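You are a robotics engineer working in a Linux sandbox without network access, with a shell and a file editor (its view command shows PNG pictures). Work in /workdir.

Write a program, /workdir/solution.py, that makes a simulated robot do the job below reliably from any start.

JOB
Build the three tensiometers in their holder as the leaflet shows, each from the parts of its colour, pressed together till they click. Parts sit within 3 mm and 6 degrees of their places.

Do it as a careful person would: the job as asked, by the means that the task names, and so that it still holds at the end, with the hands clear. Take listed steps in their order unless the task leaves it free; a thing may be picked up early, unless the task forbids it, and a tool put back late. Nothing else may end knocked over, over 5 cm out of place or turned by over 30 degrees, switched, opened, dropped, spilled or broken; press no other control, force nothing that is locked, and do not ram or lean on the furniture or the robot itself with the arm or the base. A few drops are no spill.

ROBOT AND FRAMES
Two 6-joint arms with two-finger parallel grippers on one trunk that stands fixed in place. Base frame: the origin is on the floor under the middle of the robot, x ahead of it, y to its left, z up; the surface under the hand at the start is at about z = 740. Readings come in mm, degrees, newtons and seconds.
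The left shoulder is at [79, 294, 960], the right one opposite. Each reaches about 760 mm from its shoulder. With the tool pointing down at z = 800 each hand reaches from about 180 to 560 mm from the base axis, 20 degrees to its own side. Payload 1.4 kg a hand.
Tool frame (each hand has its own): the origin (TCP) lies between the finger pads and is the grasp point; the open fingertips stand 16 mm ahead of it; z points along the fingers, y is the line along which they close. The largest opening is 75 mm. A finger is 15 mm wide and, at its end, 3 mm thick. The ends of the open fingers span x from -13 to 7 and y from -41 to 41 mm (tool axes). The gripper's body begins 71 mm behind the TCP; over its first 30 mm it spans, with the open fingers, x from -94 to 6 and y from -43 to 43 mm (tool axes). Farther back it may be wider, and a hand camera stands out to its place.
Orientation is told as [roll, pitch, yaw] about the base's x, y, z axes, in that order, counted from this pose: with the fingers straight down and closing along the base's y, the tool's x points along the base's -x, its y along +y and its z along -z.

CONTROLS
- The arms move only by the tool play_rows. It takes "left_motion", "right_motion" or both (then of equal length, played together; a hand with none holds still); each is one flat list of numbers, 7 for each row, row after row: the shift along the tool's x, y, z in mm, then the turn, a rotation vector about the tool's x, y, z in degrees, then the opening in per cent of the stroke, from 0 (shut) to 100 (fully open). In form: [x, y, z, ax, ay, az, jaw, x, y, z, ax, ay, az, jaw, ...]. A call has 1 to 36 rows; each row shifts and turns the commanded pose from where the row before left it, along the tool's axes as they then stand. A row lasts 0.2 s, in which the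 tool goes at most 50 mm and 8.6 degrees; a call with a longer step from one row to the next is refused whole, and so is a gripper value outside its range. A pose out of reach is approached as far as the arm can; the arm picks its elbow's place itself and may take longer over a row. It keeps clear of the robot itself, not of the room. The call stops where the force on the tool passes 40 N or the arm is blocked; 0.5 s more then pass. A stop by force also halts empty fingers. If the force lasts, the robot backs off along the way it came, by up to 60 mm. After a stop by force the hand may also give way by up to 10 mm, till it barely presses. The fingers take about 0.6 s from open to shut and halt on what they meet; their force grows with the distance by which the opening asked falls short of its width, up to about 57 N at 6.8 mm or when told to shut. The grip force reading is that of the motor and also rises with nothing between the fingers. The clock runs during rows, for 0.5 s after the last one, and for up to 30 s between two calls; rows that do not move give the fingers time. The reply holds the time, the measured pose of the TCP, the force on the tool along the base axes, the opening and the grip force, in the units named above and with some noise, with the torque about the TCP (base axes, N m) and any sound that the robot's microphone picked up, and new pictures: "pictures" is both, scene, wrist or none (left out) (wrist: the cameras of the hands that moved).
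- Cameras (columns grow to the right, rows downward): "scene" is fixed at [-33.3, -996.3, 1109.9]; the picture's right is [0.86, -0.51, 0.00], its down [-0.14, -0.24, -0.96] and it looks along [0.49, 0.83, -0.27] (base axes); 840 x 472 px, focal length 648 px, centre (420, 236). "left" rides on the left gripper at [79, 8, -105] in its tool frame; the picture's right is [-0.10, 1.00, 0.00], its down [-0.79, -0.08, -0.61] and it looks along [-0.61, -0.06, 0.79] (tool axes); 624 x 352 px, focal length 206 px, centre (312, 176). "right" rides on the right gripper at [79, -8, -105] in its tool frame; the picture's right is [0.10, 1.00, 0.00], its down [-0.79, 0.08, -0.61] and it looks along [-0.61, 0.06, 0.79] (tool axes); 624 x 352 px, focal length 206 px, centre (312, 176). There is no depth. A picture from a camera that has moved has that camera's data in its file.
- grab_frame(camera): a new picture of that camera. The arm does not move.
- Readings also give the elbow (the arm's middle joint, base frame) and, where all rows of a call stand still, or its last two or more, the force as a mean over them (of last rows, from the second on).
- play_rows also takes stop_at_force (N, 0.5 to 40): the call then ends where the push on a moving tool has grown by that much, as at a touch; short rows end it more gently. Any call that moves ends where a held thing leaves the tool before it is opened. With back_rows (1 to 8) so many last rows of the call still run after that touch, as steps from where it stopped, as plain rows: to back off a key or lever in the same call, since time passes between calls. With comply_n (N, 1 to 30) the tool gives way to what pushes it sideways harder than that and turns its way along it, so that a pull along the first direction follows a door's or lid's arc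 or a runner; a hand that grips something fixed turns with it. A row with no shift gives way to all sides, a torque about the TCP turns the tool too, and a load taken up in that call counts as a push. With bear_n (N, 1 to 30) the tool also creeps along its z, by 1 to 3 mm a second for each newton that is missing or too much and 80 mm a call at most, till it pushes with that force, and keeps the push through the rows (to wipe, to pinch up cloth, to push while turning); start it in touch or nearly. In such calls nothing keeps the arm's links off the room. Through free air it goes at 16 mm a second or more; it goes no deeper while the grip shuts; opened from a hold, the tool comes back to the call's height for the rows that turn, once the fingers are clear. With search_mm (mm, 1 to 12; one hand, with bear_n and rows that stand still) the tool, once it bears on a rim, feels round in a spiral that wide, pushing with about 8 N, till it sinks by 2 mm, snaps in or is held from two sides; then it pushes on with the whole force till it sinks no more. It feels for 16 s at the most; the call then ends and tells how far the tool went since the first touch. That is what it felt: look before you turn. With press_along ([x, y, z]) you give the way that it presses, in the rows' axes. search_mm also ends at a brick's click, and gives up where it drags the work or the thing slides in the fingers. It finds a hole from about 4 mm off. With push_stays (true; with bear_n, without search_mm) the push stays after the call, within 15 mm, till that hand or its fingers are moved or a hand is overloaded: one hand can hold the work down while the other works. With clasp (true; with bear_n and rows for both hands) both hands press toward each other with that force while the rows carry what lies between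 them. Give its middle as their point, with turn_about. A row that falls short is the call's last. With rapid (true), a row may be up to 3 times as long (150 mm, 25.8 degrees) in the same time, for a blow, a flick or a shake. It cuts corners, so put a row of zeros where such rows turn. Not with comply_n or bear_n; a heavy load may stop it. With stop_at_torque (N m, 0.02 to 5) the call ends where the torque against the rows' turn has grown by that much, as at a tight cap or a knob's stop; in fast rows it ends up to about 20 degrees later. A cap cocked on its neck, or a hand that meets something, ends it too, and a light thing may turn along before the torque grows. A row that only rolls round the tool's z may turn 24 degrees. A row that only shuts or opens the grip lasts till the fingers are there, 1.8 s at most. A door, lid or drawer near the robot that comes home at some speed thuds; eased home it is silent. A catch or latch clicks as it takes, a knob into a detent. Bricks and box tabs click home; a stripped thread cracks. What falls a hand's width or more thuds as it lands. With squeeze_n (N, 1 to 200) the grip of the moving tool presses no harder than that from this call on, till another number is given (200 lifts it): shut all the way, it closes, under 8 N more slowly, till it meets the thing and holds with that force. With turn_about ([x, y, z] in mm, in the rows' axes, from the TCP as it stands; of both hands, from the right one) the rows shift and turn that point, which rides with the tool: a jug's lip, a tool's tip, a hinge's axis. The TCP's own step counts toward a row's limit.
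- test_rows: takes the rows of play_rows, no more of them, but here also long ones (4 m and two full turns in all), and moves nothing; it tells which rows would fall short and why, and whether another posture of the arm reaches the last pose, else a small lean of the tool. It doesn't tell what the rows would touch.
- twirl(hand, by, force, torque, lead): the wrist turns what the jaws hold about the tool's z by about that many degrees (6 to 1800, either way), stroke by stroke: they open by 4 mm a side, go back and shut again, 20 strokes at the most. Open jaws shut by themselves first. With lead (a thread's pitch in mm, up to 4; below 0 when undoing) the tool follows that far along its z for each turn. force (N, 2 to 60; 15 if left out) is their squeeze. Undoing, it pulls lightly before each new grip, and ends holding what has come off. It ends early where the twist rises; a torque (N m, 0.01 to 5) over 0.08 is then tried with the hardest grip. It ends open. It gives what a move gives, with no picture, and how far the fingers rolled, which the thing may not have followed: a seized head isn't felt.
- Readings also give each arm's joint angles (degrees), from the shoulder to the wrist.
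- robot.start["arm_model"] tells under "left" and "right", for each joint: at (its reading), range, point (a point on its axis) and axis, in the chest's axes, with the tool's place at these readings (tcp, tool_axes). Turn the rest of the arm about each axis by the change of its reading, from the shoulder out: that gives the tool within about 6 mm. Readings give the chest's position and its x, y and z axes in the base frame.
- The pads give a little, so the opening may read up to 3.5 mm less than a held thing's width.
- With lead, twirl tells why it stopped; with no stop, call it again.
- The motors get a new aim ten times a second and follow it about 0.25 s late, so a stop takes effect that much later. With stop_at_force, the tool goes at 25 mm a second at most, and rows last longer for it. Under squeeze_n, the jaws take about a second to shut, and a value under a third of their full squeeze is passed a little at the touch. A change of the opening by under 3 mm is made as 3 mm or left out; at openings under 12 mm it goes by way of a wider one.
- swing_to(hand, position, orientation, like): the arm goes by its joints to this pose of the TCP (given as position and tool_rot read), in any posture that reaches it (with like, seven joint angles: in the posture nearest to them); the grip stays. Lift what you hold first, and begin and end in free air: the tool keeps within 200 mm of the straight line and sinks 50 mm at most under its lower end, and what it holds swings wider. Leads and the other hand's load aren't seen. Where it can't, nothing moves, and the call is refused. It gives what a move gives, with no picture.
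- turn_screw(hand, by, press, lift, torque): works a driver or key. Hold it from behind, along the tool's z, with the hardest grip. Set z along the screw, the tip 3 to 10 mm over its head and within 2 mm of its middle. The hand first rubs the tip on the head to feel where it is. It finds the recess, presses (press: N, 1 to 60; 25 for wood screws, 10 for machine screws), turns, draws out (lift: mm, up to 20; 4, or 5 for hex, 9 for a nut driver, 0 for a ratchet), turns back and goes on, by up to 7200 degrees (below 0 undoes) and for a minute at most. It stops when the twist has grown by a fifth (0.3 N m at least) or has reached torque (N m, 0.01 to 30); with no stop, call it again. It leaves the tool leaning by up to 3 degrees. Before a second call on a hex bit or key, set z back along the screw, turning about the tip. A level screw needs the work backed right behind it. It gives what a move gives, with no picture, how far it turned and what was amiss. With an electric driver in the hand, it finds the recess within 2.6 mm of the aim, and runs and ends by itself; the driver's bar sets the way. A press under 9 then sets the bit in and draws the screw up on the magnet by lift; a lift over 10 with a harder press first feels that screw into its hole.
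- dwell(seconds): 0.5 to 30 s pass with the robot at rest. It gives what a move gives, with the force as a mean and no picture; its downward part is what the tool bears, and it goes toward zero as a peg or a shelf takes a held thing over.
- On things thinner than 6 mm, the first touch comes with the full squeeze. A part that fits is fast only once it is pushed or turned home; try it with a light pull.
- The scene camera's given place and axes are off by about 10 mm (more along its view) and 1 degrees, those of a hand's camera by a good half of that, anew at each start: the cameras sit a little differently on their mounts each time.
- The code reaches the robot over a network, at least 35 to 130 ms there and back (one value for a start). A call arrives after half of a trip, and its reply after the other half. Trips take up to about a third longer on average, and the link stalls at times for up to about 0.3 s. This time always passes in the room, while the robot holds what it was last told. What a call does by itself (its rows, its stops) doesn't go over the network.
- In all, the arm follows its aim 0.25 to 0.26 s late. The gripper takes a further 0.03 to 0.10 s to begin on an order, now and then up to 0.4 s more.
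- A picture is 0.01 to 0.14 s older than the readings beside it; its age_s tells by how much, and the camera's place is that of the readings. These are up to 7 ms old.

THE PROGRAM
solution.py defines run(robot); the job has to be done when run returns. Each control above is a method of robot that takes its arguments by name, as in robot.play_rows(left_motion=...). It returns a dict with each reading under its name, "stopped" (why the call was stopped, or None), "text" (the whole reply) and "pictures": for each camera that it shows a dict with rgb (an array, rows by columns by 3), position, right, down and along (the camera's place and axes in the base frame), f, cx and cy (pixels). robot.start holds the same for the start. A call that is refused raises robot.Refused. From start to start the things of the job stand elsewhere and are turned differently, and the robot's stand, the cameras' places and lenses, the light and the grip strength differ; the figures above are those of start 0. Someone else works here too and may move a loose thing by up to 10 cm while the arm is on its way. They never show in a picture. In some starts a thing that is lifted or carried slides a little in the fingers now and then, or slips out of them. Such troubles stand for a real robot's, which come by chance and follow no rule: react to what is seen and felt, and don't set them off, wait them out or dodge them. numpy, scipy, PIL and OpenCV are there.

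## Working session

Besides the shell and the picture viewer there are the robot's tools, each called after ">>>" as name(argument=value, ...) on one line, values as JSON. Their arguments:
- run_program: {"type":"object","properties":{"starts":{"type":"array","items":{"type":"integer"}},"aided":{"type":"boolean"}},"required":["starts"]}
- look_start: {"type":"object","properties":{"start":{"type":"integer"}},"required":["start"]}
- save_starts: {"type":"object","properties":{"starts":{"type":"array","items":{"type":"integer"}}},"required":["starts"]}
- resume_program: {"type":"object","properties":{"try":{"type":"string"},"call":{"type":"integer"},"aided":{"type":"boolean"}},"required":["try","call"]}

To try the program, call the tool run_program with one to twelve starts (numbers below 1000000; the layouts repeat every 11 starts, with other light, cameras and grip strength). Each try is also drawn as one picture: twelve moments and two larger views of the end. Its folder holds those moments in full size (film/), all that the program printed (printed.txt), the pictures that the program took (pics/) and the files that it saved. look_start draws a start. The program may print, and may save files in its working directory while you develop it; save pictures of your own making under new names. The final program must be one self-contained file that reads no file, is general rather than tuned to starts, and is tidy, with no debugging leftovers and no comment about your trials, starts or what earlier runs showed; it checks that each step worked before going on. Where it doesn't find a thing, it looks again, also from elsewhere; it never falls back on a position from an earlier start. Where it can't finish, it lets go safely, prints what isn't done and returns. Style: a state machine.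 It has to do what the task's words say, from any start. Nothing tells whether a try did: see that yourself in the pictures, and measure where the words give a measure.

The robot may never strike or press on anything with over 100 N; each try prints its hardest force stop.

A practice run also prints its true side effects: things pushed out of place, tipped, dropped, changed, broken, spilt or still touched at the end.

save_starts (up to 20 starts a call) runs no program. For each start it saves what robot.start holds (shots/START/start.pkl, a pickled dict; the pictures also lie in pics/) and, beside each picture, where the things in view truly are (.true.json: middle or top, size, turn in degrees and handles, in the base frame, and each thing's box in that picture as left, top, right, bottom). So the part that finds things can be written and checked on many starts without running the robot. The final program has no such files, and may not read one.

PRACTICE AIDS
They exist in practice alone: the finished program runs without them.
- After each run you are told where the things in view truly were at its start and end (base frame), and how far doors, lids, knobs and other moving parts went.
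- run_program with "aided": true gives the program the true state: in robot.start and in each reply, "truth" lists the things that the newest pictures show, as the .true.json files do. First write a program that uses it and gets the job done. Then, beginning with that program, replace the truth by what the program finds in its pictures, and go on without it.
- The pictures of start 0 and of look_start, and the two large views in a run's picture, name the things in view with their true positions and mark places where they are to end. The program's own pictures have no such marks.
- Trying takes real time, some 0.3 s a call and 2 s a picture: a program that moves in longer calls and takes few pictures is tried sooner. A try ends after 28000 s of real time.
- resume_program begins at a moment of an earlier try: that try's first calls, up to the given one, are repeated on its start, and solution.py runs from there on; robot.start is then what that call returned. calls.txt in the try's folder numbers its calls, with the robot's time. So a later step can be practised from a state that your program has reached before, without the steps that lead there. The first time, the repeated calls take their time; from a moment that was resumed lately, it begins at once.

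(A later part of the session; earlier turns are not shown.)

```bash
cd /workdir; cat src/e_finding.py src/f_world.py
```

```text
from d_arm import *  #DEV


# ---------------------------------------------------------------- finding things in the pictures

COARSE_TO_FINE = (8, 6, 4, 3, 2, 2)
LEVEL = spread([6.0, 6.0, 0.1], [0.05, 0.05, 4.0])


def mark_blobs(view, colour):
    mask = ((view.maps[colour] > 0.5) & (view.hidden == 0)).astype(np.uint8)
    _, _, stats, centres = cv2.connectedComponentsWithStats(cv2.morphologyEx(mask, cv2.MORPH_CLOSE, np.ones((5, 5))))
    largest = 1 + np.argsort(-stats[1:, cv2.CC_STAT_AREA])[:14]
    return view.on_plane(centres[largest[stats[largest, cv2.CC_STAT_AREA] > 25]], TABLE + Holder.MARK[2])


def sight_holder(view):
    """Finds the holder in one picture by its three colour marks, however far off the camera's pose is."""
    guesses = []
    for g, o, b in itertools.product(*(mark_blobs(view, c) for c in COLOURS)):
        misfit = abs(norm(g - b) - 190) / 2 + norm(g + b - 2 * o)
        if misfit < 45 and g[1] > b[1] and norm(o - view.eye) < 700:
            R = about(2, bearing(g - b) - 90)
            guesses.append((misfit, pose((g + o + b) / 3 - R @ Holder.MARK, R)))
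    best = (0.5, None)
    for _, T in sorted(guesses, key=lambda guess: guess[0])[:3]:
        for shift in (0, -9, 9):
            holder = Holder(T @ pose([shift, 0, 0]))
            agreeing, expected, _ = fit_body(holder, [view], spread(14.0, 3.5), (10, *COARSE_TO_FINE))
            if expected > 80 and agreeing / expected > best[0]:
                best = (agreeing / expected, Sighting.of(view, holder, (), 2))
        if best[0] > 0.7:
            break
    return best[1]


def vote(views, images, xs, ys, z):
    """The mean of the pictures' maps over a level grid."""
    points, total, count = grid(xs, ys, [z]), 0.0, 0.5
    for view, (image, weight) in zip(views, images):
        total = total + view.read_at(image * weight, points)[0]
        count = count + view.read_at(weight, points)[0]
    return (total / count).reshape(len(xs), len(ys)).astype(np.float32)


def peaks(votes, xs, ys, blur, least):
    smooth = cv2.GaussianBlur(votes, (0, 0), blur)
    i, j = np.nonzero((smooth == cv2.dilate(smooth, np.ones((7, 7)))) & (smooth > least))
    order = np.argsort(-smooth[i, j])
    return np.c_[xs[i], ys[j], np.full(len(i), TABLE)][order]


def find_racks(views, bench, known):
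    """The wooden boards, by their colour on the plane of their tops."""
    xs, ys = np.arange(bench[0], bench[1], 4.0), np.arange(bench[2], bench[3], 4.0)
    wood = vote(views, [(v.maps[WOOD], v.telling(WOOD)) for v in views], xs, ys, TABLE + BOARD) - 0.45
    box = np.zeros((81, 81), np.float32)
    box[23:58, 12:69] = 1 / (35 * 57)
    yaws = np.arange(-90, 90, 5.0)
    kernels = [cv2.warpAffine(box, cv2.getRotationMatrix2D((40, 40), yaw, 1), (81, 81)) for yaw in yaws]
    scores = np.array([cv2.filter2D(wood, -1, kernel, borderType=cv2.BORDER_CONSTANT) for kernel in kernels])
    racks = []
    while len(racks) < 2 and scores.max() > 0.12:
        k, i, j = np.unravel_index(scores.argmax(), scores.shape)
        scores[:, np.hypot(*np.meshgrid(xs - xs[i], ys - ys[j], indexing="ij")) < 140] = -1
        fits = []
        for turn, with_block in ((0, False), (0, True), (180, True)):
            rack = Rack(pose([xs[i], ys[j], TABLE], about(2, yaws[k] + turn)), with_block)
            near = sorted(views, key=lambda v: norm(v.eye - rack.centre))[:8]
            agreeing, expected, _ = fit_body(rack, near, 2 * LEVEL, (10, *COARSE_TO_FINE), known)
            fits.append((agreeing / (expected + 20), rack))
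        racks.append(max(fits, key=lambda fit: fit[0])[1])
    return racks


def find_leaflet(views, bench, known):
    """The leaflet, by the bright lower margin of its sheet over the darker bench."""
    xs, ys = np.arange(bench[0] + 150, bench[1], 3.0), np.arange(bench[2], bench[3], 3.0)
    bright = vote(views, [(np.clip(-v.maps[DARK], -0.3, 1), 1.0 - v.hidden) for v in views], xs, ys, TABLE + 4)
    edge = np.zeros((151, 151), np.float32)
    edge[70:75, 5:146], edge[75:79, 5:146] = -1 / 5, 1 / 4
    yaws = np.arange(-45, 46, 1.5)
    kernels = [cv2.warpAffine(edge, cv2.getRotationMatrix2D((75, 75), yaw, 1), (151, 151)) for yaw in yaws]
    scores = np.array([cv2.filter2D(bright, -1, kernel, borderType=cv2.BORDER_CONSTANT) for kernel in kernels])
    best = (0.3, None)
    for _ in range(4):
        k, i, j = np.unravel_index(scores.argmax(), scores.shape)
        scores[:, np.hypot(*np.meshgrid(xs - xs[i], (ys - ys[j]) / 3, indexing="ij")) < 15] = -1e3
        leaflet = Leaflet(pose([xs[i], ys[j], TABLE], about(2, yaws[k])))
        agreeing, expected, _ = fit_body(leaflet, views, spread([8, 25, 0.1], [0.05, 0.3, 3]), (14, 10, 6, 4, 3), known)
        if agreeing / (expected + 20) > best[0]:
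            best = (agreeing / (expected + 20), leaflet)
        if best[0] > 0.5:
            break
    return best[1]


def template(surface, colour):
    """Weights for a part's paint map, its white map and a constant, and what a perfect match would score."""
    paint, white, glass = (np.float32(surface == s) for s in (colour, WHITE, GLASS))
    rim = cv2.dilate(np.float32(surface != NOTHING), np.ones((5, 5))) * (surface == NOTHING)
    weights = np.dstack([1.6 * paint - white - 0.5 * glass - 0.6 * rim, 0.8 * white, 0.25 * glass - 0.6 * paint - 0.15 * white])
    return weights.astype(np.float32), paint


def evidence(view, colour, depth, telling):
    weight = telling * (view.depth > depth - 12)
    return np.dstack([view.maps[colour] * weight, view.maps[WHITE] * weight, weight])


def support(part, views, tellings):
    """How well a part's outline explains the pictures: its score and the most that it could score."""
    score = most = 0.0
    for view, telling in zip(views, tellings):
        drawn = view.render(part, 2)
        if drawn:
            (x0, y0, x1, y1), depth, surface = drawn
            window = np.s_[y0:y1, x0:x1]
            weight = telling[window] * (view.depth[window] > np.where(np.isfinite(depth), depth, depth.min()) - 4)
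            weights, perfect = template(surface, part.colour)
            maps = np.dstack([view.maps[part.colour][window], view.maps[WHITE][window], np.ones_like(weight)])
            score += ((weights * maps).sum(2) * weight).sum()
            most += (perfect * weight).sum()
    return score, most


def floors_near(place, known):
    """Heights of the level surfaces on which a part may rest near a place."""
    boxes = [box for thing in known if isinstance(thing, (Holder, Rack)) for box in thing.solids() if box.half[0] > 6]
    return sorted({TABLE} | {round(box.T[2, 3] + box.half[2]) for box in boxes
                             if box.distance(np.r_[place[:2], box.T[2, 3]]) < 25})


def guesses_near(seed, floors, part, views, images):
    """The best resting poses of a part round a place, by sliding its outline over the pictures."""
    shifts = grid(np.arange(-24, 25, 2), np.arange(-24, 25, 2), np.array(floors) - TABLE)
    found = []
    for tilt in RESTING_TILTS[part.kind]:
        for yaw in np.arange(0, 360, 20) if 0 < tilt < 180 else [0]:
            guess, total = part.resting(seed, tilt, yaw), 0.0
            for view, image in zip(views, images):
                drawn = view.render(guess, 2, clip=False)
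                if drawn:
                    (x0, y0, x1, y1), _, surface = drawn
                    moved = np.clip(view.project(guess.centre + shifts)[0] - view.project(guess.centre)[0], -70, 70)
                    r = int(np.abs(moved).max()) + 1
                    size, centre = (x1 - x0 + 2 * r, y1 - y0 + 2 * r), ((x0 + x1 - 1) / 2, (y0 + y1 - 1) / 2)
                    scores = cv2.matchTemplate(cv2.getRectSubPix(image, size, centre), template(surface, part.colour)[0],
                                               cv2.TM_CCORR)
                    total = total + view.sample(scores, moved[None] + r)[0]
            found.append((np.max(total), guess.at(shifted(guess.T, shifts[np.argmax(total)]))))
    return [guess for _, guess in sorted(found, key=lambda f: -f[0])[:2]], max(f[0] for f in found)


def settle(part, known):
    """Snaps a part onto a resting pose that it is close to; gives the uncertainty of its pose."""
    tilt = min(RESTING_TILTS[part.kind], key=lambda t: abs(t - part.tilt))
    rests = [part.resting(np.r_[part.centre[:2], z], tilt, bearing(part.axis)) for z in floors_near(part.centre, known)]
    rest = min(rests, key=lambda option: norm(option.centre - part.centre))
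    if abs(tilt - part.tilt) > 7 or norm(rest.centre - part.centre) > 3.5:
        return spread(2.0, 4.0)
    part.T = rest.T
    return spread([2.0, 2.0, 0.35], [0.25, 0.25, 0.01] if tilt in (0, 180) else [1.0, 1.0, 4.0])


def refine(part, views, known):
    """Fits a guess to the edges in the pictures; gives the share of them that agree."""
    fit_body(part, views, spread(5.0, 4.0 if part.tilt < 1 else 11.0), (6, 5, 4, 3, 2), known)
    agreeing, expected, _ = fit_body(part, views, settle(part, known), (3, 2), known)
    return agreeing / (expected + 10)


def find_parts(views, bench, wanted, known):
    """Looks for the wanted parts where their colour is not yet accounted for; gives those found."""
    xs, ys = np.arange(bench[0], min(bench[1], 850), 5.0), np.arange(bench[2], bench[3], 5.0)
    wanted, found = list(wanted), []
    for colour in sorted({part.colour for part in wanted}):
        progress = True
        while progress and any(part.colour == colour for part in wanted):
            tellings = [view.telling(colour) for view in views]
            images = [(view.maps[colour], telling) for view, telling in zip(views, tellings)]
            votes = np.max([vote(views, images, xs, ys, TABLE + z) for z in (10, 24, 55)], 0)
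            kinds = {part.kind: part for part in wanted if part.colour == colour}
            seeds = list(peaks(ramp(votes, 0.35, 0.8), xs, ys, 1.8, 0.08)[:len(kinds) + 6])
            if list(kinds) == ["gauge"]:
                dials = vote(views, [(v.maps[WHITE], v.telling(WHITE)) for v in views], xs, ys, TABLE + 38)
                seeds += list(peaks(dials, xs, ys, 3.0, 0.2)[:4])
            matches = [m for seed in seeds for m in matches_near(seed, kinds.values(), views, tellings, known + found)]
            progress = False
            for _, part in sorted(matches, key=lambda match: -match[0]):
                sought = [p for p in wanted if (p.kind, p.colour) == (part.kind, colour)]
                score, most = support(part, views, [view.telling(colour) for view in views])
                if sought and score > 0.35 * most + 30 and not any(overlap(part, other) for other in found):
                    wanted.remove(sought[0])
                    found.append(part)
                    progress = True
                    for view in views:
                        view.paint([part])
    return found


def matches_near(seed, kinds, views, tellings, known):
    """Scored poses of those kinds of part that fit the pictures near a place."""
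    colour, around = next(iter(kinds)).colour, seed + grid([-15, 0, 15], [-15, 0, 15], [12, 45])
    worth = [view.read_at(telling, around, 12)[0].mean() / norm(view.eye - seed) ** 2
             for view, telling in zip(views, tellings)]
    order = [k for k in np.argsort(worth)[::-1][:7] if worth[k] > 0]
    views, tellings = [views[k] for k in order], [tellings[k] for k in order]
    images = [evidence(v, colour, v.project(seed + 20 * UP)[1], t) for v, t in zip(views[:4], tellings)]
    options = [guesses_near(seed, floors_near(seed, known), part, views, images) for part in kinds] if views else []
    matches = []
    for guesses, score in options:
        if score < max(20, 0.7 * max(option[1] for option in options)):
            continue
        flipped = guesses[0].at(pose(2 * guesses[0].centre - guesses[0].T[:3, 3], guesses[0].T[:3, :3] @ DOWN))
        for part in guesses + [flipped] * (60 < flipped.tilt < 120):
            share = refine(part, views, known)
            score, most = support(part, views, tellings)
            if share > 0.35 and score > 0.35 * most:
                matches.append((score * (0.5 + share), part))
    return matches


def overlap(part, other):
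    return min(solid.distance(part.centre[None])[0] for solid in other.solids()) < 0.4 * min(part.radius, part.length / 2)
from e_finding import *  #DEV


# ---------------------------------------------------------------- what is known of the bench

BENCH = np.array([-270.0, 430.0, -650.0, 650.0])
PLATFORM = Box(np.eye(4), (-300, -432, 760), (170, 432, 857))


class World:
    """The fixtures, the loose parts and the stacks in the holder, kept up to date by each look."""

    def __init__(self, drive):
        self.drive = drive
        self.estimator = Estimator(arm.model for arm in drive.arms)
        self.holder = self.bench = None
        self.fixtures, self.parts, self.stacks = [], [], {}
        self.missing = [Part(kind, BLACK if kind == "collar" else colour) for kind in STEPS for colour in COLOURS]
        self.edge_counts, self.tried = {}, []

    @property
    def things(self):
        return self.fixtures + self.parts + list(self.stacks.values())

    def room(self):
        """The bench, the walls at its back and left end, and the robot's stand."""
        if self.bench is None:
            return [Box(np.eye(4), (0, -2000, 0), (2000, 2000, TABLE + 170)), PLATFORM]
        x0, x1, y0, y1 = self.bench
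        return [Box(np.eye(4), (x0 - 10, y0 - 10, 0), (x1, y1, TABLE)), PLATFORM,
                Box(np.eye(4), (-500, y1, 0), (x1, y1 + 500, 2000)), Box(np.eye(4), (x1, y0, 0), (x1 + 500, y1, 2000))]

    def snap(self, arm):
        other = self.drive.other(arm)
        view = View(self.drive.picture(arm), arm.model, arm.opening, other.bulk(other.q), arm.light)
        arm.light = view.light
        return view

    def calibrate(self, views):
        """Works out the arms' errors from pictures of the fingers and of the holder; tells whether it was seen."""
        for model in (arm.model for arm in self.drive.arms):
            own = [view for view in views if view.rig is model]
            P = np.diag(model.SPREAD ** 2)
            model.values[model.MOUNT], P[model.MOUNT, model.MOUNT] = fit_mount(model, own[:3])
            self.estimator.put(model, P)
            for view in own:
                view.place()
                view.mask()
        sightings = list(filter(None, map(sight_holder, views)))
        if len({s.view.rig for s in sightings}) < 2:
            return False
        x, y, _ = np.median([s.body.T[:3, 3] for s in sightings], 0)
        self.holder = Holder(pose([x, y, TABLE], about(2, np.median([bearing(s.body.T[:3, 0]) for s in sightings]))))
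        self.add(self.holder, spread([40.0, 40.0, 0.05], [0.02, 0.02, 8.0]))
        for sighting in sightings:
            sighting.body = self.holder
        self.estimator.update([s.view for s in sightings], (40, 20, 10, 5, 3), commit=False,
                              matches=[[s] for s in sightings])
        self.estimator.update(views, (6, 4, 3, 2), commit=False)
        self.bench = BENCH + np.repeat(self.holder.centre[:2], 2)
        return True

    def map(self, views):
        """Finds the leaflet, the racks and the parts, and fits everything to the pictures together."""
        self.repaint(views)
        leaflet = find_leaflet(views, self.bench, self.things)
        if leaflet:
            self.fixtures.append(leaflet)
        self.repaint(views)
        for rack in find_racks(views, self.bench, self.things):
            self.add(rack, LEVEL)
        self.estimator.update(views, (4, 3, 2), self.things, commit=False)
        self.discover(views)
        self.estimator.update(views, (3, 2, 2), self.things)
        self.discover(views)

    def repaint(self, views):
        for view in views:
            view.paint(self.things, afresh=True)

    def add(self, thing, covariance):
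        (self.parts if isinstance(thing, Part) else self.fixtures).append(thing)
        self.estimator.put(thing, covariance)

    def remove(self, part):
        self.estimator.drop(part)
        self.parts = [other for other in self.parts if other is not part]

    def lose(self, part):
        """Gives up a part's place; the search for it begins where it was."""
        self.remove(part)
        self.missing.insert(0, part)

    def spot(self, views):
        """The missing parts that some pictures seem to show."""
        self.repaint(views)
        return find_parts(views, self.bench, self.missing, self.things) if views else []

    def discover(self, views):
        for part in self.spot(views):
            self.missing.remove(next(p for p in self.missing if (p.kind, p.colour) == (part.kind, part.colour)))
            self.add(part, settle(part, self.things))

    def look(self, arm, target=None, unsure=()):
        """Takes a picture and adjusts the estimates to it; parts that have gone from their places are given up."""
        view = self.snap(arm)
        if arm.load:
            self.measure_load(arm, view)
        held = [arm.held()] if arm.load else list(unsure)
        for part in [p for p in self.parts if self.paint_share(p, view, held) < 0.2]:
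            self.lose(part)
        self.estimator.loosen(arm.model, np.diag((0.03 * arm.model.SPREAD) ** 2))
        if target in self.parts:
            self.estimator.loosen(target, spread([0.7, 0.7, 0.15], [0.3, 0.3, 1.5]))
        elif target in self.stacks.values():
            self.estimator.loosen(target, self.wobble(target))
        self.edge_counts = self.estimator.update([view], (5, 3, 2, 2), self.things + held)
        arm.play = view.play
        if arm.load:
            view.hide(arm.held().outline(), 3)
        self.trace(view, arm, target)  #DEV
        return view

    def paint_share(self, part, view, held):
        """The share of a part's visible paint that has its colour in the picture; 1 where too little shows."""
        drawn = view.render(part)
        if not drawn:
            return 1.0
        (x0, y0, _, _), depth, surface = drawn
        uv = np.argwhere(surface == part.colour)[:, ::-1] + [x0, y0]
        blocked = cast_all(view.in_front(part, self.things + held), view.eye, view.rays(uv))[0]
        x, y = uv[view.shows(uv) & (blocked > depth[surface == part.colour])].T
        return view.maps[part.colour][y, x].mean() if len(x) > max(120, 0.4 * len(uv)) else 1.0

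    def agreement(self, thing):
        """The share of a thing's edges that the last look found where they should be."""
        agreeing, expected = self.edge_counts.get(thing, (0, 0))
        return agreeing / (expected + 5)

    def measure_load(self, arm, view):
        """Fits the held part to the picture: as it was taken up, else as it may have slid or swung since."""
        tool = view.T @ inverse(arm.model.mount())

        def fit(T, shift, turn, reaches):
            part = arm.held(tool @ T)
            covariance = spread([shift, 0.4, shift], [0.7, turn, 0.7], tool[:3, :3])
            agreeing, expected, _ = fit_body(part, [view], covariance, reaches, list(self.stacks.values()))
            return agreeing / (expected + 5), inverse(tool) @ part.T

        steady = fit(arm.taken, 0.6, 1.5, (3, 2, 2))
        moved = [fit(arm.taken, 5.0, 8.0, (12, 9, 6, 4, 3, 2, 2))]
        if max(steady[0], moved[0][0]) < 0.6:
            moved += [fit(nudged(arm.taken, np.r_[slide * arm.taken[:3, 2], 0, turn, 0], 8 * UP), 5.0, 8.0, (9, 6, 4, 3, 2, 2))
                      for slide, turn in grid([-12, 0, 12], np.arange(-75, 76, 15))]
        best = max(moved, key=lambda found: found[0])
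        arm.load_agreement, arm.load.T = steady
        if best[0] > max(steady[0] + 0.1, 0.5):
            arm.load_agreement, arm.load.T = best
            arm.taken = arm.load.T

    @staticmethod
    def wobble(stack):
        """How a stack may have rocked in its hole."""
        J = np.eye(6)
        J[:3, 3:] = np.radians(np.cross(np.eye(3), stack.middle)).T
        return J @ spread([0.4, 0.4, 0.1], [0.8, 0.8, 0.01]) @ J.T

    def place_of(self, kind, colour, upright=False):
        """Where a part belongs: on its stack as that stands, or as it should stand."""
        base = self.stacks[colour].T if colour in self.stacks and not upright else self.holder.seat(colour)
        return base @ pose(seat_height(kind, colour) * UP)

    def entry(self, kind, colour):
        """How far above its place a part first meets the holder or the stack."""
        return Holder.TOP - Holder.FLOOR if kind == "cup" else self.stacks[colour].length - seat_height(kind, colour)

    def perch(self, part, colour):
        """How far a loose part is above its place if it sits on the axis of that stack; else None."""
        off = carry(inverse(self.place_of(part.kind, colour)), part.centre) - part.middle
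        return float(off[2]) if norm(off[:2]) < 9 and off[2] > -8 else None

    def find_on_stack(self, part, colour, views):
        """A part as the pictures show it on its stack, home or not; None if they don't show it there."""
        seat, heights = self.place_of(part.kind, colour), np.arange(0, self.entry(part.kind, colour) + 3, 4)
        self.repaint(views)
        tellings = [view.telling(part.colour) for view in views]
        scores = np.array([support(part.at(seat @ pose(h * UP)), views, tellings) for h in heights])
        shares = scores[:, 0] / (scores[:, 1] + 30)
        height = heights[shares.argmax()]
        seen = part.at(seat @ pose(height * UP))
        covariance = spread([1.5, 1.5, 4], 1.5) if height < 10 else spread(3.0, 10.0)
        agreeing, expected, _ = fit_body(seen, views, covariance, (9, 6, 4, 3, 2, 2), self.things)
        print(f"   check {agreeing}/{expected} share {shares.max():.2f} at {height}", carry(inverse(seat), seen.point(0)).round(1), round(seen.tilt, 1))  #DEV
        return seen if agreeing > 0.4 * expected + 3 and shares.max() > 0.2 and self.perch(seen, colour) is not None else None

    def stack(self, top, colour):
        return Part("stack", colour, self.holder.seat(colour), stack_profile(top, colour))

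    def finished(self, steps):
        """The stacks as they will stand after these further steps."""
        return [self.stack(top, colour) for colour, top in {colour: kind for kind, colour in steps}.items()]

    def build(self, top, colour):
        """Records which part is now the topmost of a stack."""
        self.estimator.drop(self.stacks.get(colour))
        self.stacks[colour] = self.stack(top, colour)
        self.estimator.put(self.stacks[colour], self.wobble(self.stacks[colour]))

    def detach_gauge(self, colour):
        """Counts the gauge of a finished stack as a loose part again, so that it can be taken hold of."""
        T, gauge = self.stacks[colour].T, Part("gauge", colour, self.place_of("gauge", colour))
        self.build("tube", colour)
        self.stacks[colour].T = T
        self.add(gauge, spread(1.0, 1.0))
        return gauge
```

```bash
cd /workdir; cat src/g_plan.py
```

```text
from f_world import *  #DEV


# ---------------------------------------------------------------- planning

Grip = namedtuple("Grip", "arm T width cost")
Hold = namedtuple("Hold", "cost tool opening way_out")
Transfer = namedtuple("Transfer", "cost part grip pick goal")

LIFT, HOVER, STAND_OFF, PRESS_PLANNED = 45.0, 24.0, 65.0, 28.0
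JOINT_LEVERS = np.array([8.0, 8.0, 6.0, 4.0, 3.0, 1.5])


def grips_for(part, arms):
    """The ways of holding a part, each as the part's pose in the tool's frame."""
    heights = {"cup": {52: 0, 57: 0.2, 22: 0.5}, "collar": {5.7: 0}, "tube": {8: 0, 39: 0.3}, "gauge": {25.5: 0, 20.5: 1},
               "shaft": {8: 1, part.length - 14: 1, **{h: 0.2 * k for k, h in enumerate(np.arange(part.length - 26, 35, -24))}}
               }[part.kind]
    pads = {(0, 0, 3): 0, (0, 0, 7.5): 0.3, (0, 0, 10.5): 0.7, (0, 0, 12.5): 2}
    if part.kind == "collar":
        pads = {(0.5, 0, 12.3): 0.3, (2.2, 0, 13.2): 0, (3.5, 0, 13.6): 0.4}
    elif part.kind != "gauge":
        heights[part.length - 1.5] = 3
    grips = []
    for arm, pad in itertools.product(arms, pads):
        for height, lean in itertools.product(heights, np.arange(-180, 180, 7.5)):
            radius = next(radius for _, high, radius, _ in part.sections if height < high)
            T = pose(pad, about(1, 180 + lean)) @ pose(-height * UP)
            grips.append(Grip(arm, T, 2 * radius, pads[pad] + heights[height] + 0.4 * ramp(abs(lean), 35, 10)))
        if part.length < FULL_OPEN - 4 and part.kind != "collar":
            grips += [Grip(arm, pose(np.add(pad, (x, 0, 0)), about(0, side)) @ pose(-part.middle), part.length,
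                           2 + pads[pad] + abs(x) / 3) for side in (90, -90) for x in (0, -3.5, 3.5)]
    return grips


class Space:
    """What one arm has to keep clear of."""

    NEAR, TOUCH, MARGIN = 7.0, 0.3, 18.0

    def __init__(self, world, arm, without=(), extra=(), other_parked=True):
        self.arm, other = arm, world.drive.other(arm)
        other_arm = [Cylinder(pose(c), -r, r, r) for c, r in zip(*other.bulk(other.park if other_parked else other.q))]
        own_base = [Cylinder(pose(arm.model.root), -110, 35, 62)]
        things = [thing for thing in (*world.things, *extra) if thing not in without]
        self.groups = [[box] for box in world.room()] + [other_arm, own_base] + [thing.solids() for thing in things]
        self.bounds = [(np.min([s.T[:3, 3] - s.extent for s in solids], 0), np.max([s.T[:3, 3] + s.extent for s in solids], 0))
                       for solids in self.groups]

    def gaps(self, q, opening, load, far):
        """The distance from the arm to each obstacle, up to far, for each row of joint angles."""
        centres, radii = self.arm.spheres(q, opening, load)
        owners, radii = np.repeat(np.arange(len(centres)), len(radii)), np.tile(radii, len(centres))
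        gaps, centres = np.full((len(self.groups), len(centres)), float(far)), centres.reshape(-1, 3)
        bottoms = centres[:, 2] - radii - far
        for gap, solids, (low, high) in zip(gaps, self.groups, self.bounds):
            near = np.flatnonzero(bottoms < high[2])
            for k in (1, 0):
                near = near[np.abs(centres[near, k] - (low[k] + high[k]) / 2) - radii[near] < (high[k] - low[k]) / 2 + far]
            if len(near):
                distances = np.min([solid.distance(centres[near]) for solid in solids], 0)
                np.minimum.at(gap, owners[near], distances - radii[near])
        return gaps.T

    def toll(self, tools, opening, wanted=NEAR, slack=0.0):
        """What it costs to pass along each row of tool poses; infinite where that can't be done."""
        q = self.arm.solve(tools)
        cost, ok = np.full(len(q), np.inf), joint_room(q).min(1) > 1
        if ok.any():
            gaps = self.gaps(q[ok].reshape(-1, 6), opening, None, wanted).reshape(ok.sum(), q.shape[1], -1).min(1)
            tight = (1 - gaps / wanted) ** 2
            cost[ok] = np.where(gaps.min(1) > self.TOUCH - slack, 0.4 * tight[:, 0] + 3 * tight[:, 1:].sum(1), np.inf)
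        return cost

    def route(self, goal):
        """Corners of a free path in joint space to the goal, from a lazily checked roadmap; None if there is none."""
        arm, ends = self.arm, np.array([self.arm.q, goal])
        opening = arm.opening if arm.load else max(arm.opening, arm.jaw)
        slack = 0.8 * self.gaps(ends, opening, arm.load, self.MARGIN) - 0.5

        def free(q):
            away = norm((q[:, None] - ends) * JOINT_LEVERS)[..., None]
            needed = np.minimum((slack + 0.12 * away).min(1), 0.8 * self.MARGIN)
            return (self.gaps(q, opening, arm.load, self.MARGIN) >= needed).all(1)

        def passable(a, b):
            return free(np.linspace(a, b, 3 + int(norm((b - a) * JOINT_LEVERS) / 10))).all()

        if passable(*ends):
            return [goal]
        random = np.random.default_rng(0)
        raised = arm.solve(shifted(arm.model.tool(ends)[:, None], grid([0, -60], [0], [30, 70, 130]))).reshape(-1, 6)
        blend = ends[0] + random.random((160, 1)) * (ends[1] - ends[0])
        folded = blend + random.random((160, 1)) * (np.c_[blend[:, 0], np.tile([-15, 95, 60, 0, 0], (160, 1))] - blend)
        nodes = np.vstack([raised, folded + random.normal(size=(160, 6)) * [8, 8, 8, 12, 8, 10]])
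        nodes = nodes[joint_room(nodes) > 2]
        nodes = np.vstack([ends, nodes[free(nodes)]])
        lengths, checked = norm((nodes[:, None] - nodes) * JOINT_LEVERS) + 20, set()
        for _ in range(1500):
            total, previous = dijkstra(lengths, indices=1, return_predecessors=True)
            if np.isinf(total[0]):
                break
            path = [0]
            while path[-1] != 1:
                path.append(previous[path[-1]])
            for a, b in zip(path, path[1:]):
                if (a, b) not in checked and not passable(nodes[a], nodes[b]):
                    lengths[a, b] = lengths[b, a] = np.inf
                    break
                checked.add((a, b))
            else:
                return list(nodes[path[1:]])
        return None


def posture_cost(q):
    return np.where(joint_room(q) > 2, 4 * ramp(joint_room(q), 14, 2) ** 2 + (q[..., 4] / 65) ** 2 + (q[..., 5] / 120) ** 2,
                    np.inf)


class Site:
    """A part at one place, with the ways in which a hand can get at it there."""

    SPINS = pose(np.zeros(3), about(2, np.arange(0.0, 360.0, 10.0)))

    def __init__(self, world, part, grips, without, extra=(), rise=LIFT, seat=False):
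        self.world, self.part, self.grips = world, part, grips
        self.without, self.extra, self.rise, self.seat = without, extra, rise, seat
        self.tools = along(part.T[:3, 3], part.axis) @ self.SPINS @ inverse(np.array([g.T for g in grips]))[:, None]
        self.rough = np.full(self.tools.shape[:2], np.inf)
        usable = (np.abs(self.tools[..., 2, 1]) < 0.55) & (self.tools[..., 2, 2] < 0.45)
        for arm in {grip.arm for grip in grips}:
            own = usable & np.array([grip.arm is arm for grip in grips])[:, None]
            T, hand = self.tools[own], arm.hand_spheres(30.0)
            q = arm.solve(T) if own.any() else np.zeros((0, 6))
            cost = posture_cost(q) + 4 * np.abs(T[:, 2, 1])
            cost[(T[:, 2, :3] @ hand[:, :3].T - hand[:, 3]).min(1) + T[:, 2, 3] < TABLE] = np.inf
            for tried in (tool for hand, tool in world.tried if hand is arm):
                cost += 2.5 * (norm(T[:, :3, 3] - tried[:3, 3]) < 15) * ((T[:, :3, :3] * tried[:3, :3]).sum((1, 2)) > 2.85)
            if seat:
                cost += 12 * (T[:, 2, 0] > -0.1)
            if seat and part.kind in PUSH_FITS:
                lead = arm.pressing(q, PRESS_PLANNED)
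                cost = np.where(joint_room(lead) > 0, cost + np.abs(lead - q)[:, 3:].sum(1) / 12, np.inf)
            self.rough[own] = cost
        self.least, self.holds, self.spaces = self.rough.min(1), {}, {}

    def with_grips(self, grips):
        """The same site for a part as it sits in the hand; on the bench it may be let go of a little higher."""
        for higher in (0, 2, 5, 9)[:1 if self.seat else 4]:
            site = Site(self.world, self.part.at(shifted(self.part.T, higher * UP)), grips, self.without, self.extra,
                        self.rise, self.seat)
            if site.hold(0):
                break
        return site

    def hold(self, k):
        """The best way to be at the part with one of the grips, or None."""
        if k not in self.holds:
            self.holds[k] = min(self.options(k), key=lambda hold: hold.cost, default=None)
        return self.holds[k]

    def options(self, k):
        arm, _, width, _ = self.grips[k]
        if arm not in self.spaces:
            self.spaces[arm] = [Space(self.world, arm, self.without, [*self.extra, *own]) for own in ([], [self.part])]
        around, with_part = self.spaces[arm]
        spins = np.flatnonzero(np.isfinite(self.rough[k]))
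        best = np.inf
        for margin, aside in ((14, 0), (7, 0), (7, 1.7), (7, -1.7)):
            tools, opening = self.tools[k, spins] @ pose([0, aside, 0]), min(width + margin, FULL_OPEN)
            costs = self.rough[k, spins] + with_part.toll(tools[:, None], opening)
            for cost, tool, rough in sorted(zip(costs, tools, self.rough[k, spins]), key=lambda row: row[0]):
                if cost >= best:
                    break
                rising = around.toll(shifted(tool, np.linspace(0, self.rise, 6)[1:, None] * UP)[None], width)[0]
                if np.isfinite(rising):
                    back = -tool[:3, 2]
                    ways = STAND_OFF * unit([back, back + UP, UP, back * [1, 1, 0] + 0.2 * UP])
                    paths = shifted(tool, ways[:, None] * np.array([0, 0.12, 0.26, 0.42, 0.6, 0.8, 1])[:, None])
                    tolls = with_part.toll(paths, opening) + 0.5 * with_part.toll(paths[:, -1:], opening, Space.MARGIN)
                    total = rough + tolls.min() + 0.5 * rising
                    if total < best:
                        best = total
                        yield Hold(total, tool, opening, ways[tolls.argmin()])
            if best < self.least[k] + 1:
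                break

    def cheapest(self):
        """What the easiest hold on the part costs."""
        bounds, best = self.least + [grip.cost for grip in self.grips], np.inf
        for k in np.argsort(bounds):
            if bounds[k] >= best - 1:
                return best
            if self.hold(k):
                best = min(best, self.hold(k).cost + self.grips[k].cost)
        return best


def least_cost(source, goal):
    return source.least + goal.least + [grip.cost for grip in source.grips]


def transfer(source, goal, limit=np.inf):
    """The cheapest way to take a part from one site to another in one grip, or None."""
    bounds, best = least_cost(source, goal), None
    for k in np.argsort(bounds):
        if bounds[k] >= limit - 0.3:
            break
        if source.hold(k) and goal.hold(k):
            cost = source.hold(k).cost + goal.hold(k).cost + source.grips[k].cost
            if cost < limit:
                limit, best = cost, Transfer(cost, source.part, source.grips[k], source.hold(k), goal)
    return best


class Planner:
    """Chooses how to take each part to its place, and where to look from."""

    GOOD_ENOUGH = 13.0

    def __init__(self, world):
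        self.world, self.arms, self.judged = world, world.drive.arms, []

    def short_of_seat(self, kind, colour):
        """A collar is let go of where the hand's body nears the top of the shaft; it slides the rest of the way."""
        return max(1.0, self.world.entry(kind, colour) - 80) if kind == "collar" else 0.0

    def seat(self, part, colour, grips):
        """The site of a part's place on its stack."""
        T, entry = self.world.place_of(part.kind, colour, upright=True), self.world.entry(part.kind, colour)
        short = self.short_of_seat(part.kind, colour)
        return Site(self.world, part.at(shifted(T, short * UP)), grips, [part], rise=entry - short + HOVER, seat=True)

    def free_spots(self, part):
        """A few places on the bare bench with room all round, in easy reach."""
        x0, _, y0, y1 = self.world.bench
        spots = grid(np.arange(x0 + 65, 600, 15), np.arange(y0 + 100, y1 - 150, 15), [TABLE + 0.8])
        room = np.min([solid.distance(spots + 8 * UP) for thing in self.world.things if thing is not part
                       for solid in thing.solids()], 0) - part.length / 2
        awkward = np.min([np.abs(norm((spots - arm.model.root)[:, :2]) - 370) for arm in self.arms], 0)
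        room[(np.abs(spots - self.world.holder.centre)[:, 1] < 270) & (spots[:, 0] > self.world.holder.centre[0] - 100)] = 0
        worth = np.where(room > 18, np.minimum(room, 65) - 0.25 * awkward - 0.03 * norm(spots - part.centre), -np.inf)
        chosen = []
        while len(chosen) < 4 and np.isfinite(worth.max()):
            chosen.append(spots[worth.argmax()])
            worth[norm(spots - chosen[-1]) < 130] = -np.inf
        return chosen

    def rests(self, part, grips):
        """Sites on the bench at which a part can be set down."""
        return [Site(self.world, part.resting(spot, tilt, yaw), grips, [part])
                for spot in self.free_spots(part) for tilt in RESTING_TILTS[part.kind][:1 if part.kind == "collar" else 3]
                for yaw in (np.arange(0, 360, 30) if tilt else [0])]

    def fetch(self, parts, colour):
        """The next transfer toward seating one of these parts, and whether it ends on the stack."""
        grips = grips_for(parts[0], self.arms)
        sources = [Site(self.world, part, grips, [part]) for part in parts]
        seat = self.seat(parts[0], colour, grips)
        direct = min(filter(None, (transfer(source, seat) for source in sources)), key=lambda t: t.cost, default=None)
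        if direct and direct.cost < self.GOOD_ENOUGH:
            return direct, True
        for source in sources:
            detour = self.regrasp(source, seat, direct.cost - 3 if direct else np.inf)
            if detour:
                return detour, False
        return (direct, True) if direct else (self.clear_round(parts[0]), False)

    def take_hold(self, part):
        """A hold on a part that stands on its stack, for pressing it there."""
        site = Site(self.world, part, grips_for(part, self.arms), [part], rise=8.0, seat=True)
        return transfer(site, site)

    def rescue(self, steps):
        """A transfer that brings a part forward which the stacks, as they will be at its turn, would shut in."""
        world = self.world
        for part in [p for p in world.parts if norm(p.centre - world.holder.centre) < 330 and p not in self.judged]:
            turns = [k for k, step in enumerate(steps) if part.serves(*step)]
            grips, later = grips_for(part, self.arms), world.finished(steps[:max(turns, default=0)])
            now, then = (Site(world, part, grips, world.parts, extra).cheapest() for extra in ((), later))
            if then > now + 2.5:
                move = self.set_aside(Site(world, part, grips, [part]), self.rests(part, grips)) or self.clear_round(part)
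                if move:
                    return move
            self.judged.append(part)
        return None

    def nearest_rest(self, part, grips):
        """The easiest place on the bench for a part that is in the hand."""
        rests = [rest for rest in (site.with_grips(grips) for site in self.rests(part, grips)) if rest.hold(0)]
        return min(rests, key=lambda rest: rest.hold(0).cost + norm(rest.part.centre - part.centre) / 200, default=None)

    def regrasp(self, source, seat, limit):
        """A transfer to a place on the bench from which the part can be seated, or at least is nearer to upright."""
        part, best = source.part, None
        if np.isinf(source.cheapest()):
            return None
        rests = self.rests(part, source.grips)
        bounds = [max(least_cost(source, rest).min(), least_cost(rest, seat).min()) for rest in rests]
        for bound, rest in sorted(zip(bounds, rests), key=lambda row: row[0])[:25]:
            onward = bound < limit - 1 and transfer(rest, seat, limit)
            first = onward and transfer(source, rest, limit)
            if first:
                best, limit = first, max(first.cost, onward.cost)
        if np.isinf(limit):
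            return self.set_aside(source, [rest for rest in rests if rest.part.tilt < part.tilt + 5])
        return best

    @staticmethod
    def set_aside(source, rests):
        best = None
        for rest in sorted(rests, key=lambda rest: least_cost(source, rest).min())[:12]:
            best = transfer(source, rest, best.cost if best else np.inf) or best
        return best

    def clear_round(self, part):
        """A transfer that takes a loose neighbour out of the way."""
        for other in sorted(self.world.parts, key=lambda other: norm(other.centre - part.centre))[1:]:
            if norm(other.centre - part.centre) < 110:
                source = Site(self.world, other, grips_for(other, self.arms), [other])
                rests = [rest for rest in self.rests(other, source.grips) if norm(rest.part.centre - part.centre) > 130]
                move = self.set_aside(source, rests)
                if move:
                    return move
        return None

    def vantage(self, point, used, arms=None):
        """An arm and joint angles from which its camera sees a point, from a direction unlike the used ones."""
        best = (-np.inf, None, None)
        for arm in arms or self.arms:
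            yaws, tilts, reach = grid(np.arange(-75, 76, 25), np.arange(-20, 81, 20), [110, 170]).T
            tools = tool_pose(np.tile(point, (len(yaws), 1)), yaws + bearing(point - arm.model.root), tilts)
            tools = tools @ pose(-np.c_[np.full(len(reach), 50), 0 * reach, reach])
            costs = posture_cost(arm.solve(tools)) + 3 * Space(self.world, arm).toll(tools[:, None], FULL_OPEN, 35.0)
            for tool, cost in zip(tools[costs < 5], costs[costs < 5]):
                eye = (tool @ arm.model.mount())[:3, 3]
                hidden = cast_all(self.world.fixtures, eye, (point - eye)[None])[0][0] < 0.9
                worth = min([angle(eye - point, other - point) for other in used] + [45]) / 10 - cost - 5 * hidden
                worth -= norm((arm.solve(tool) - arm.q) * JOINT_LEVERS) / 600
                if worth > best[0]:
                    best = (worth, arm, arm.solve(tool))
        return best[1:]
```

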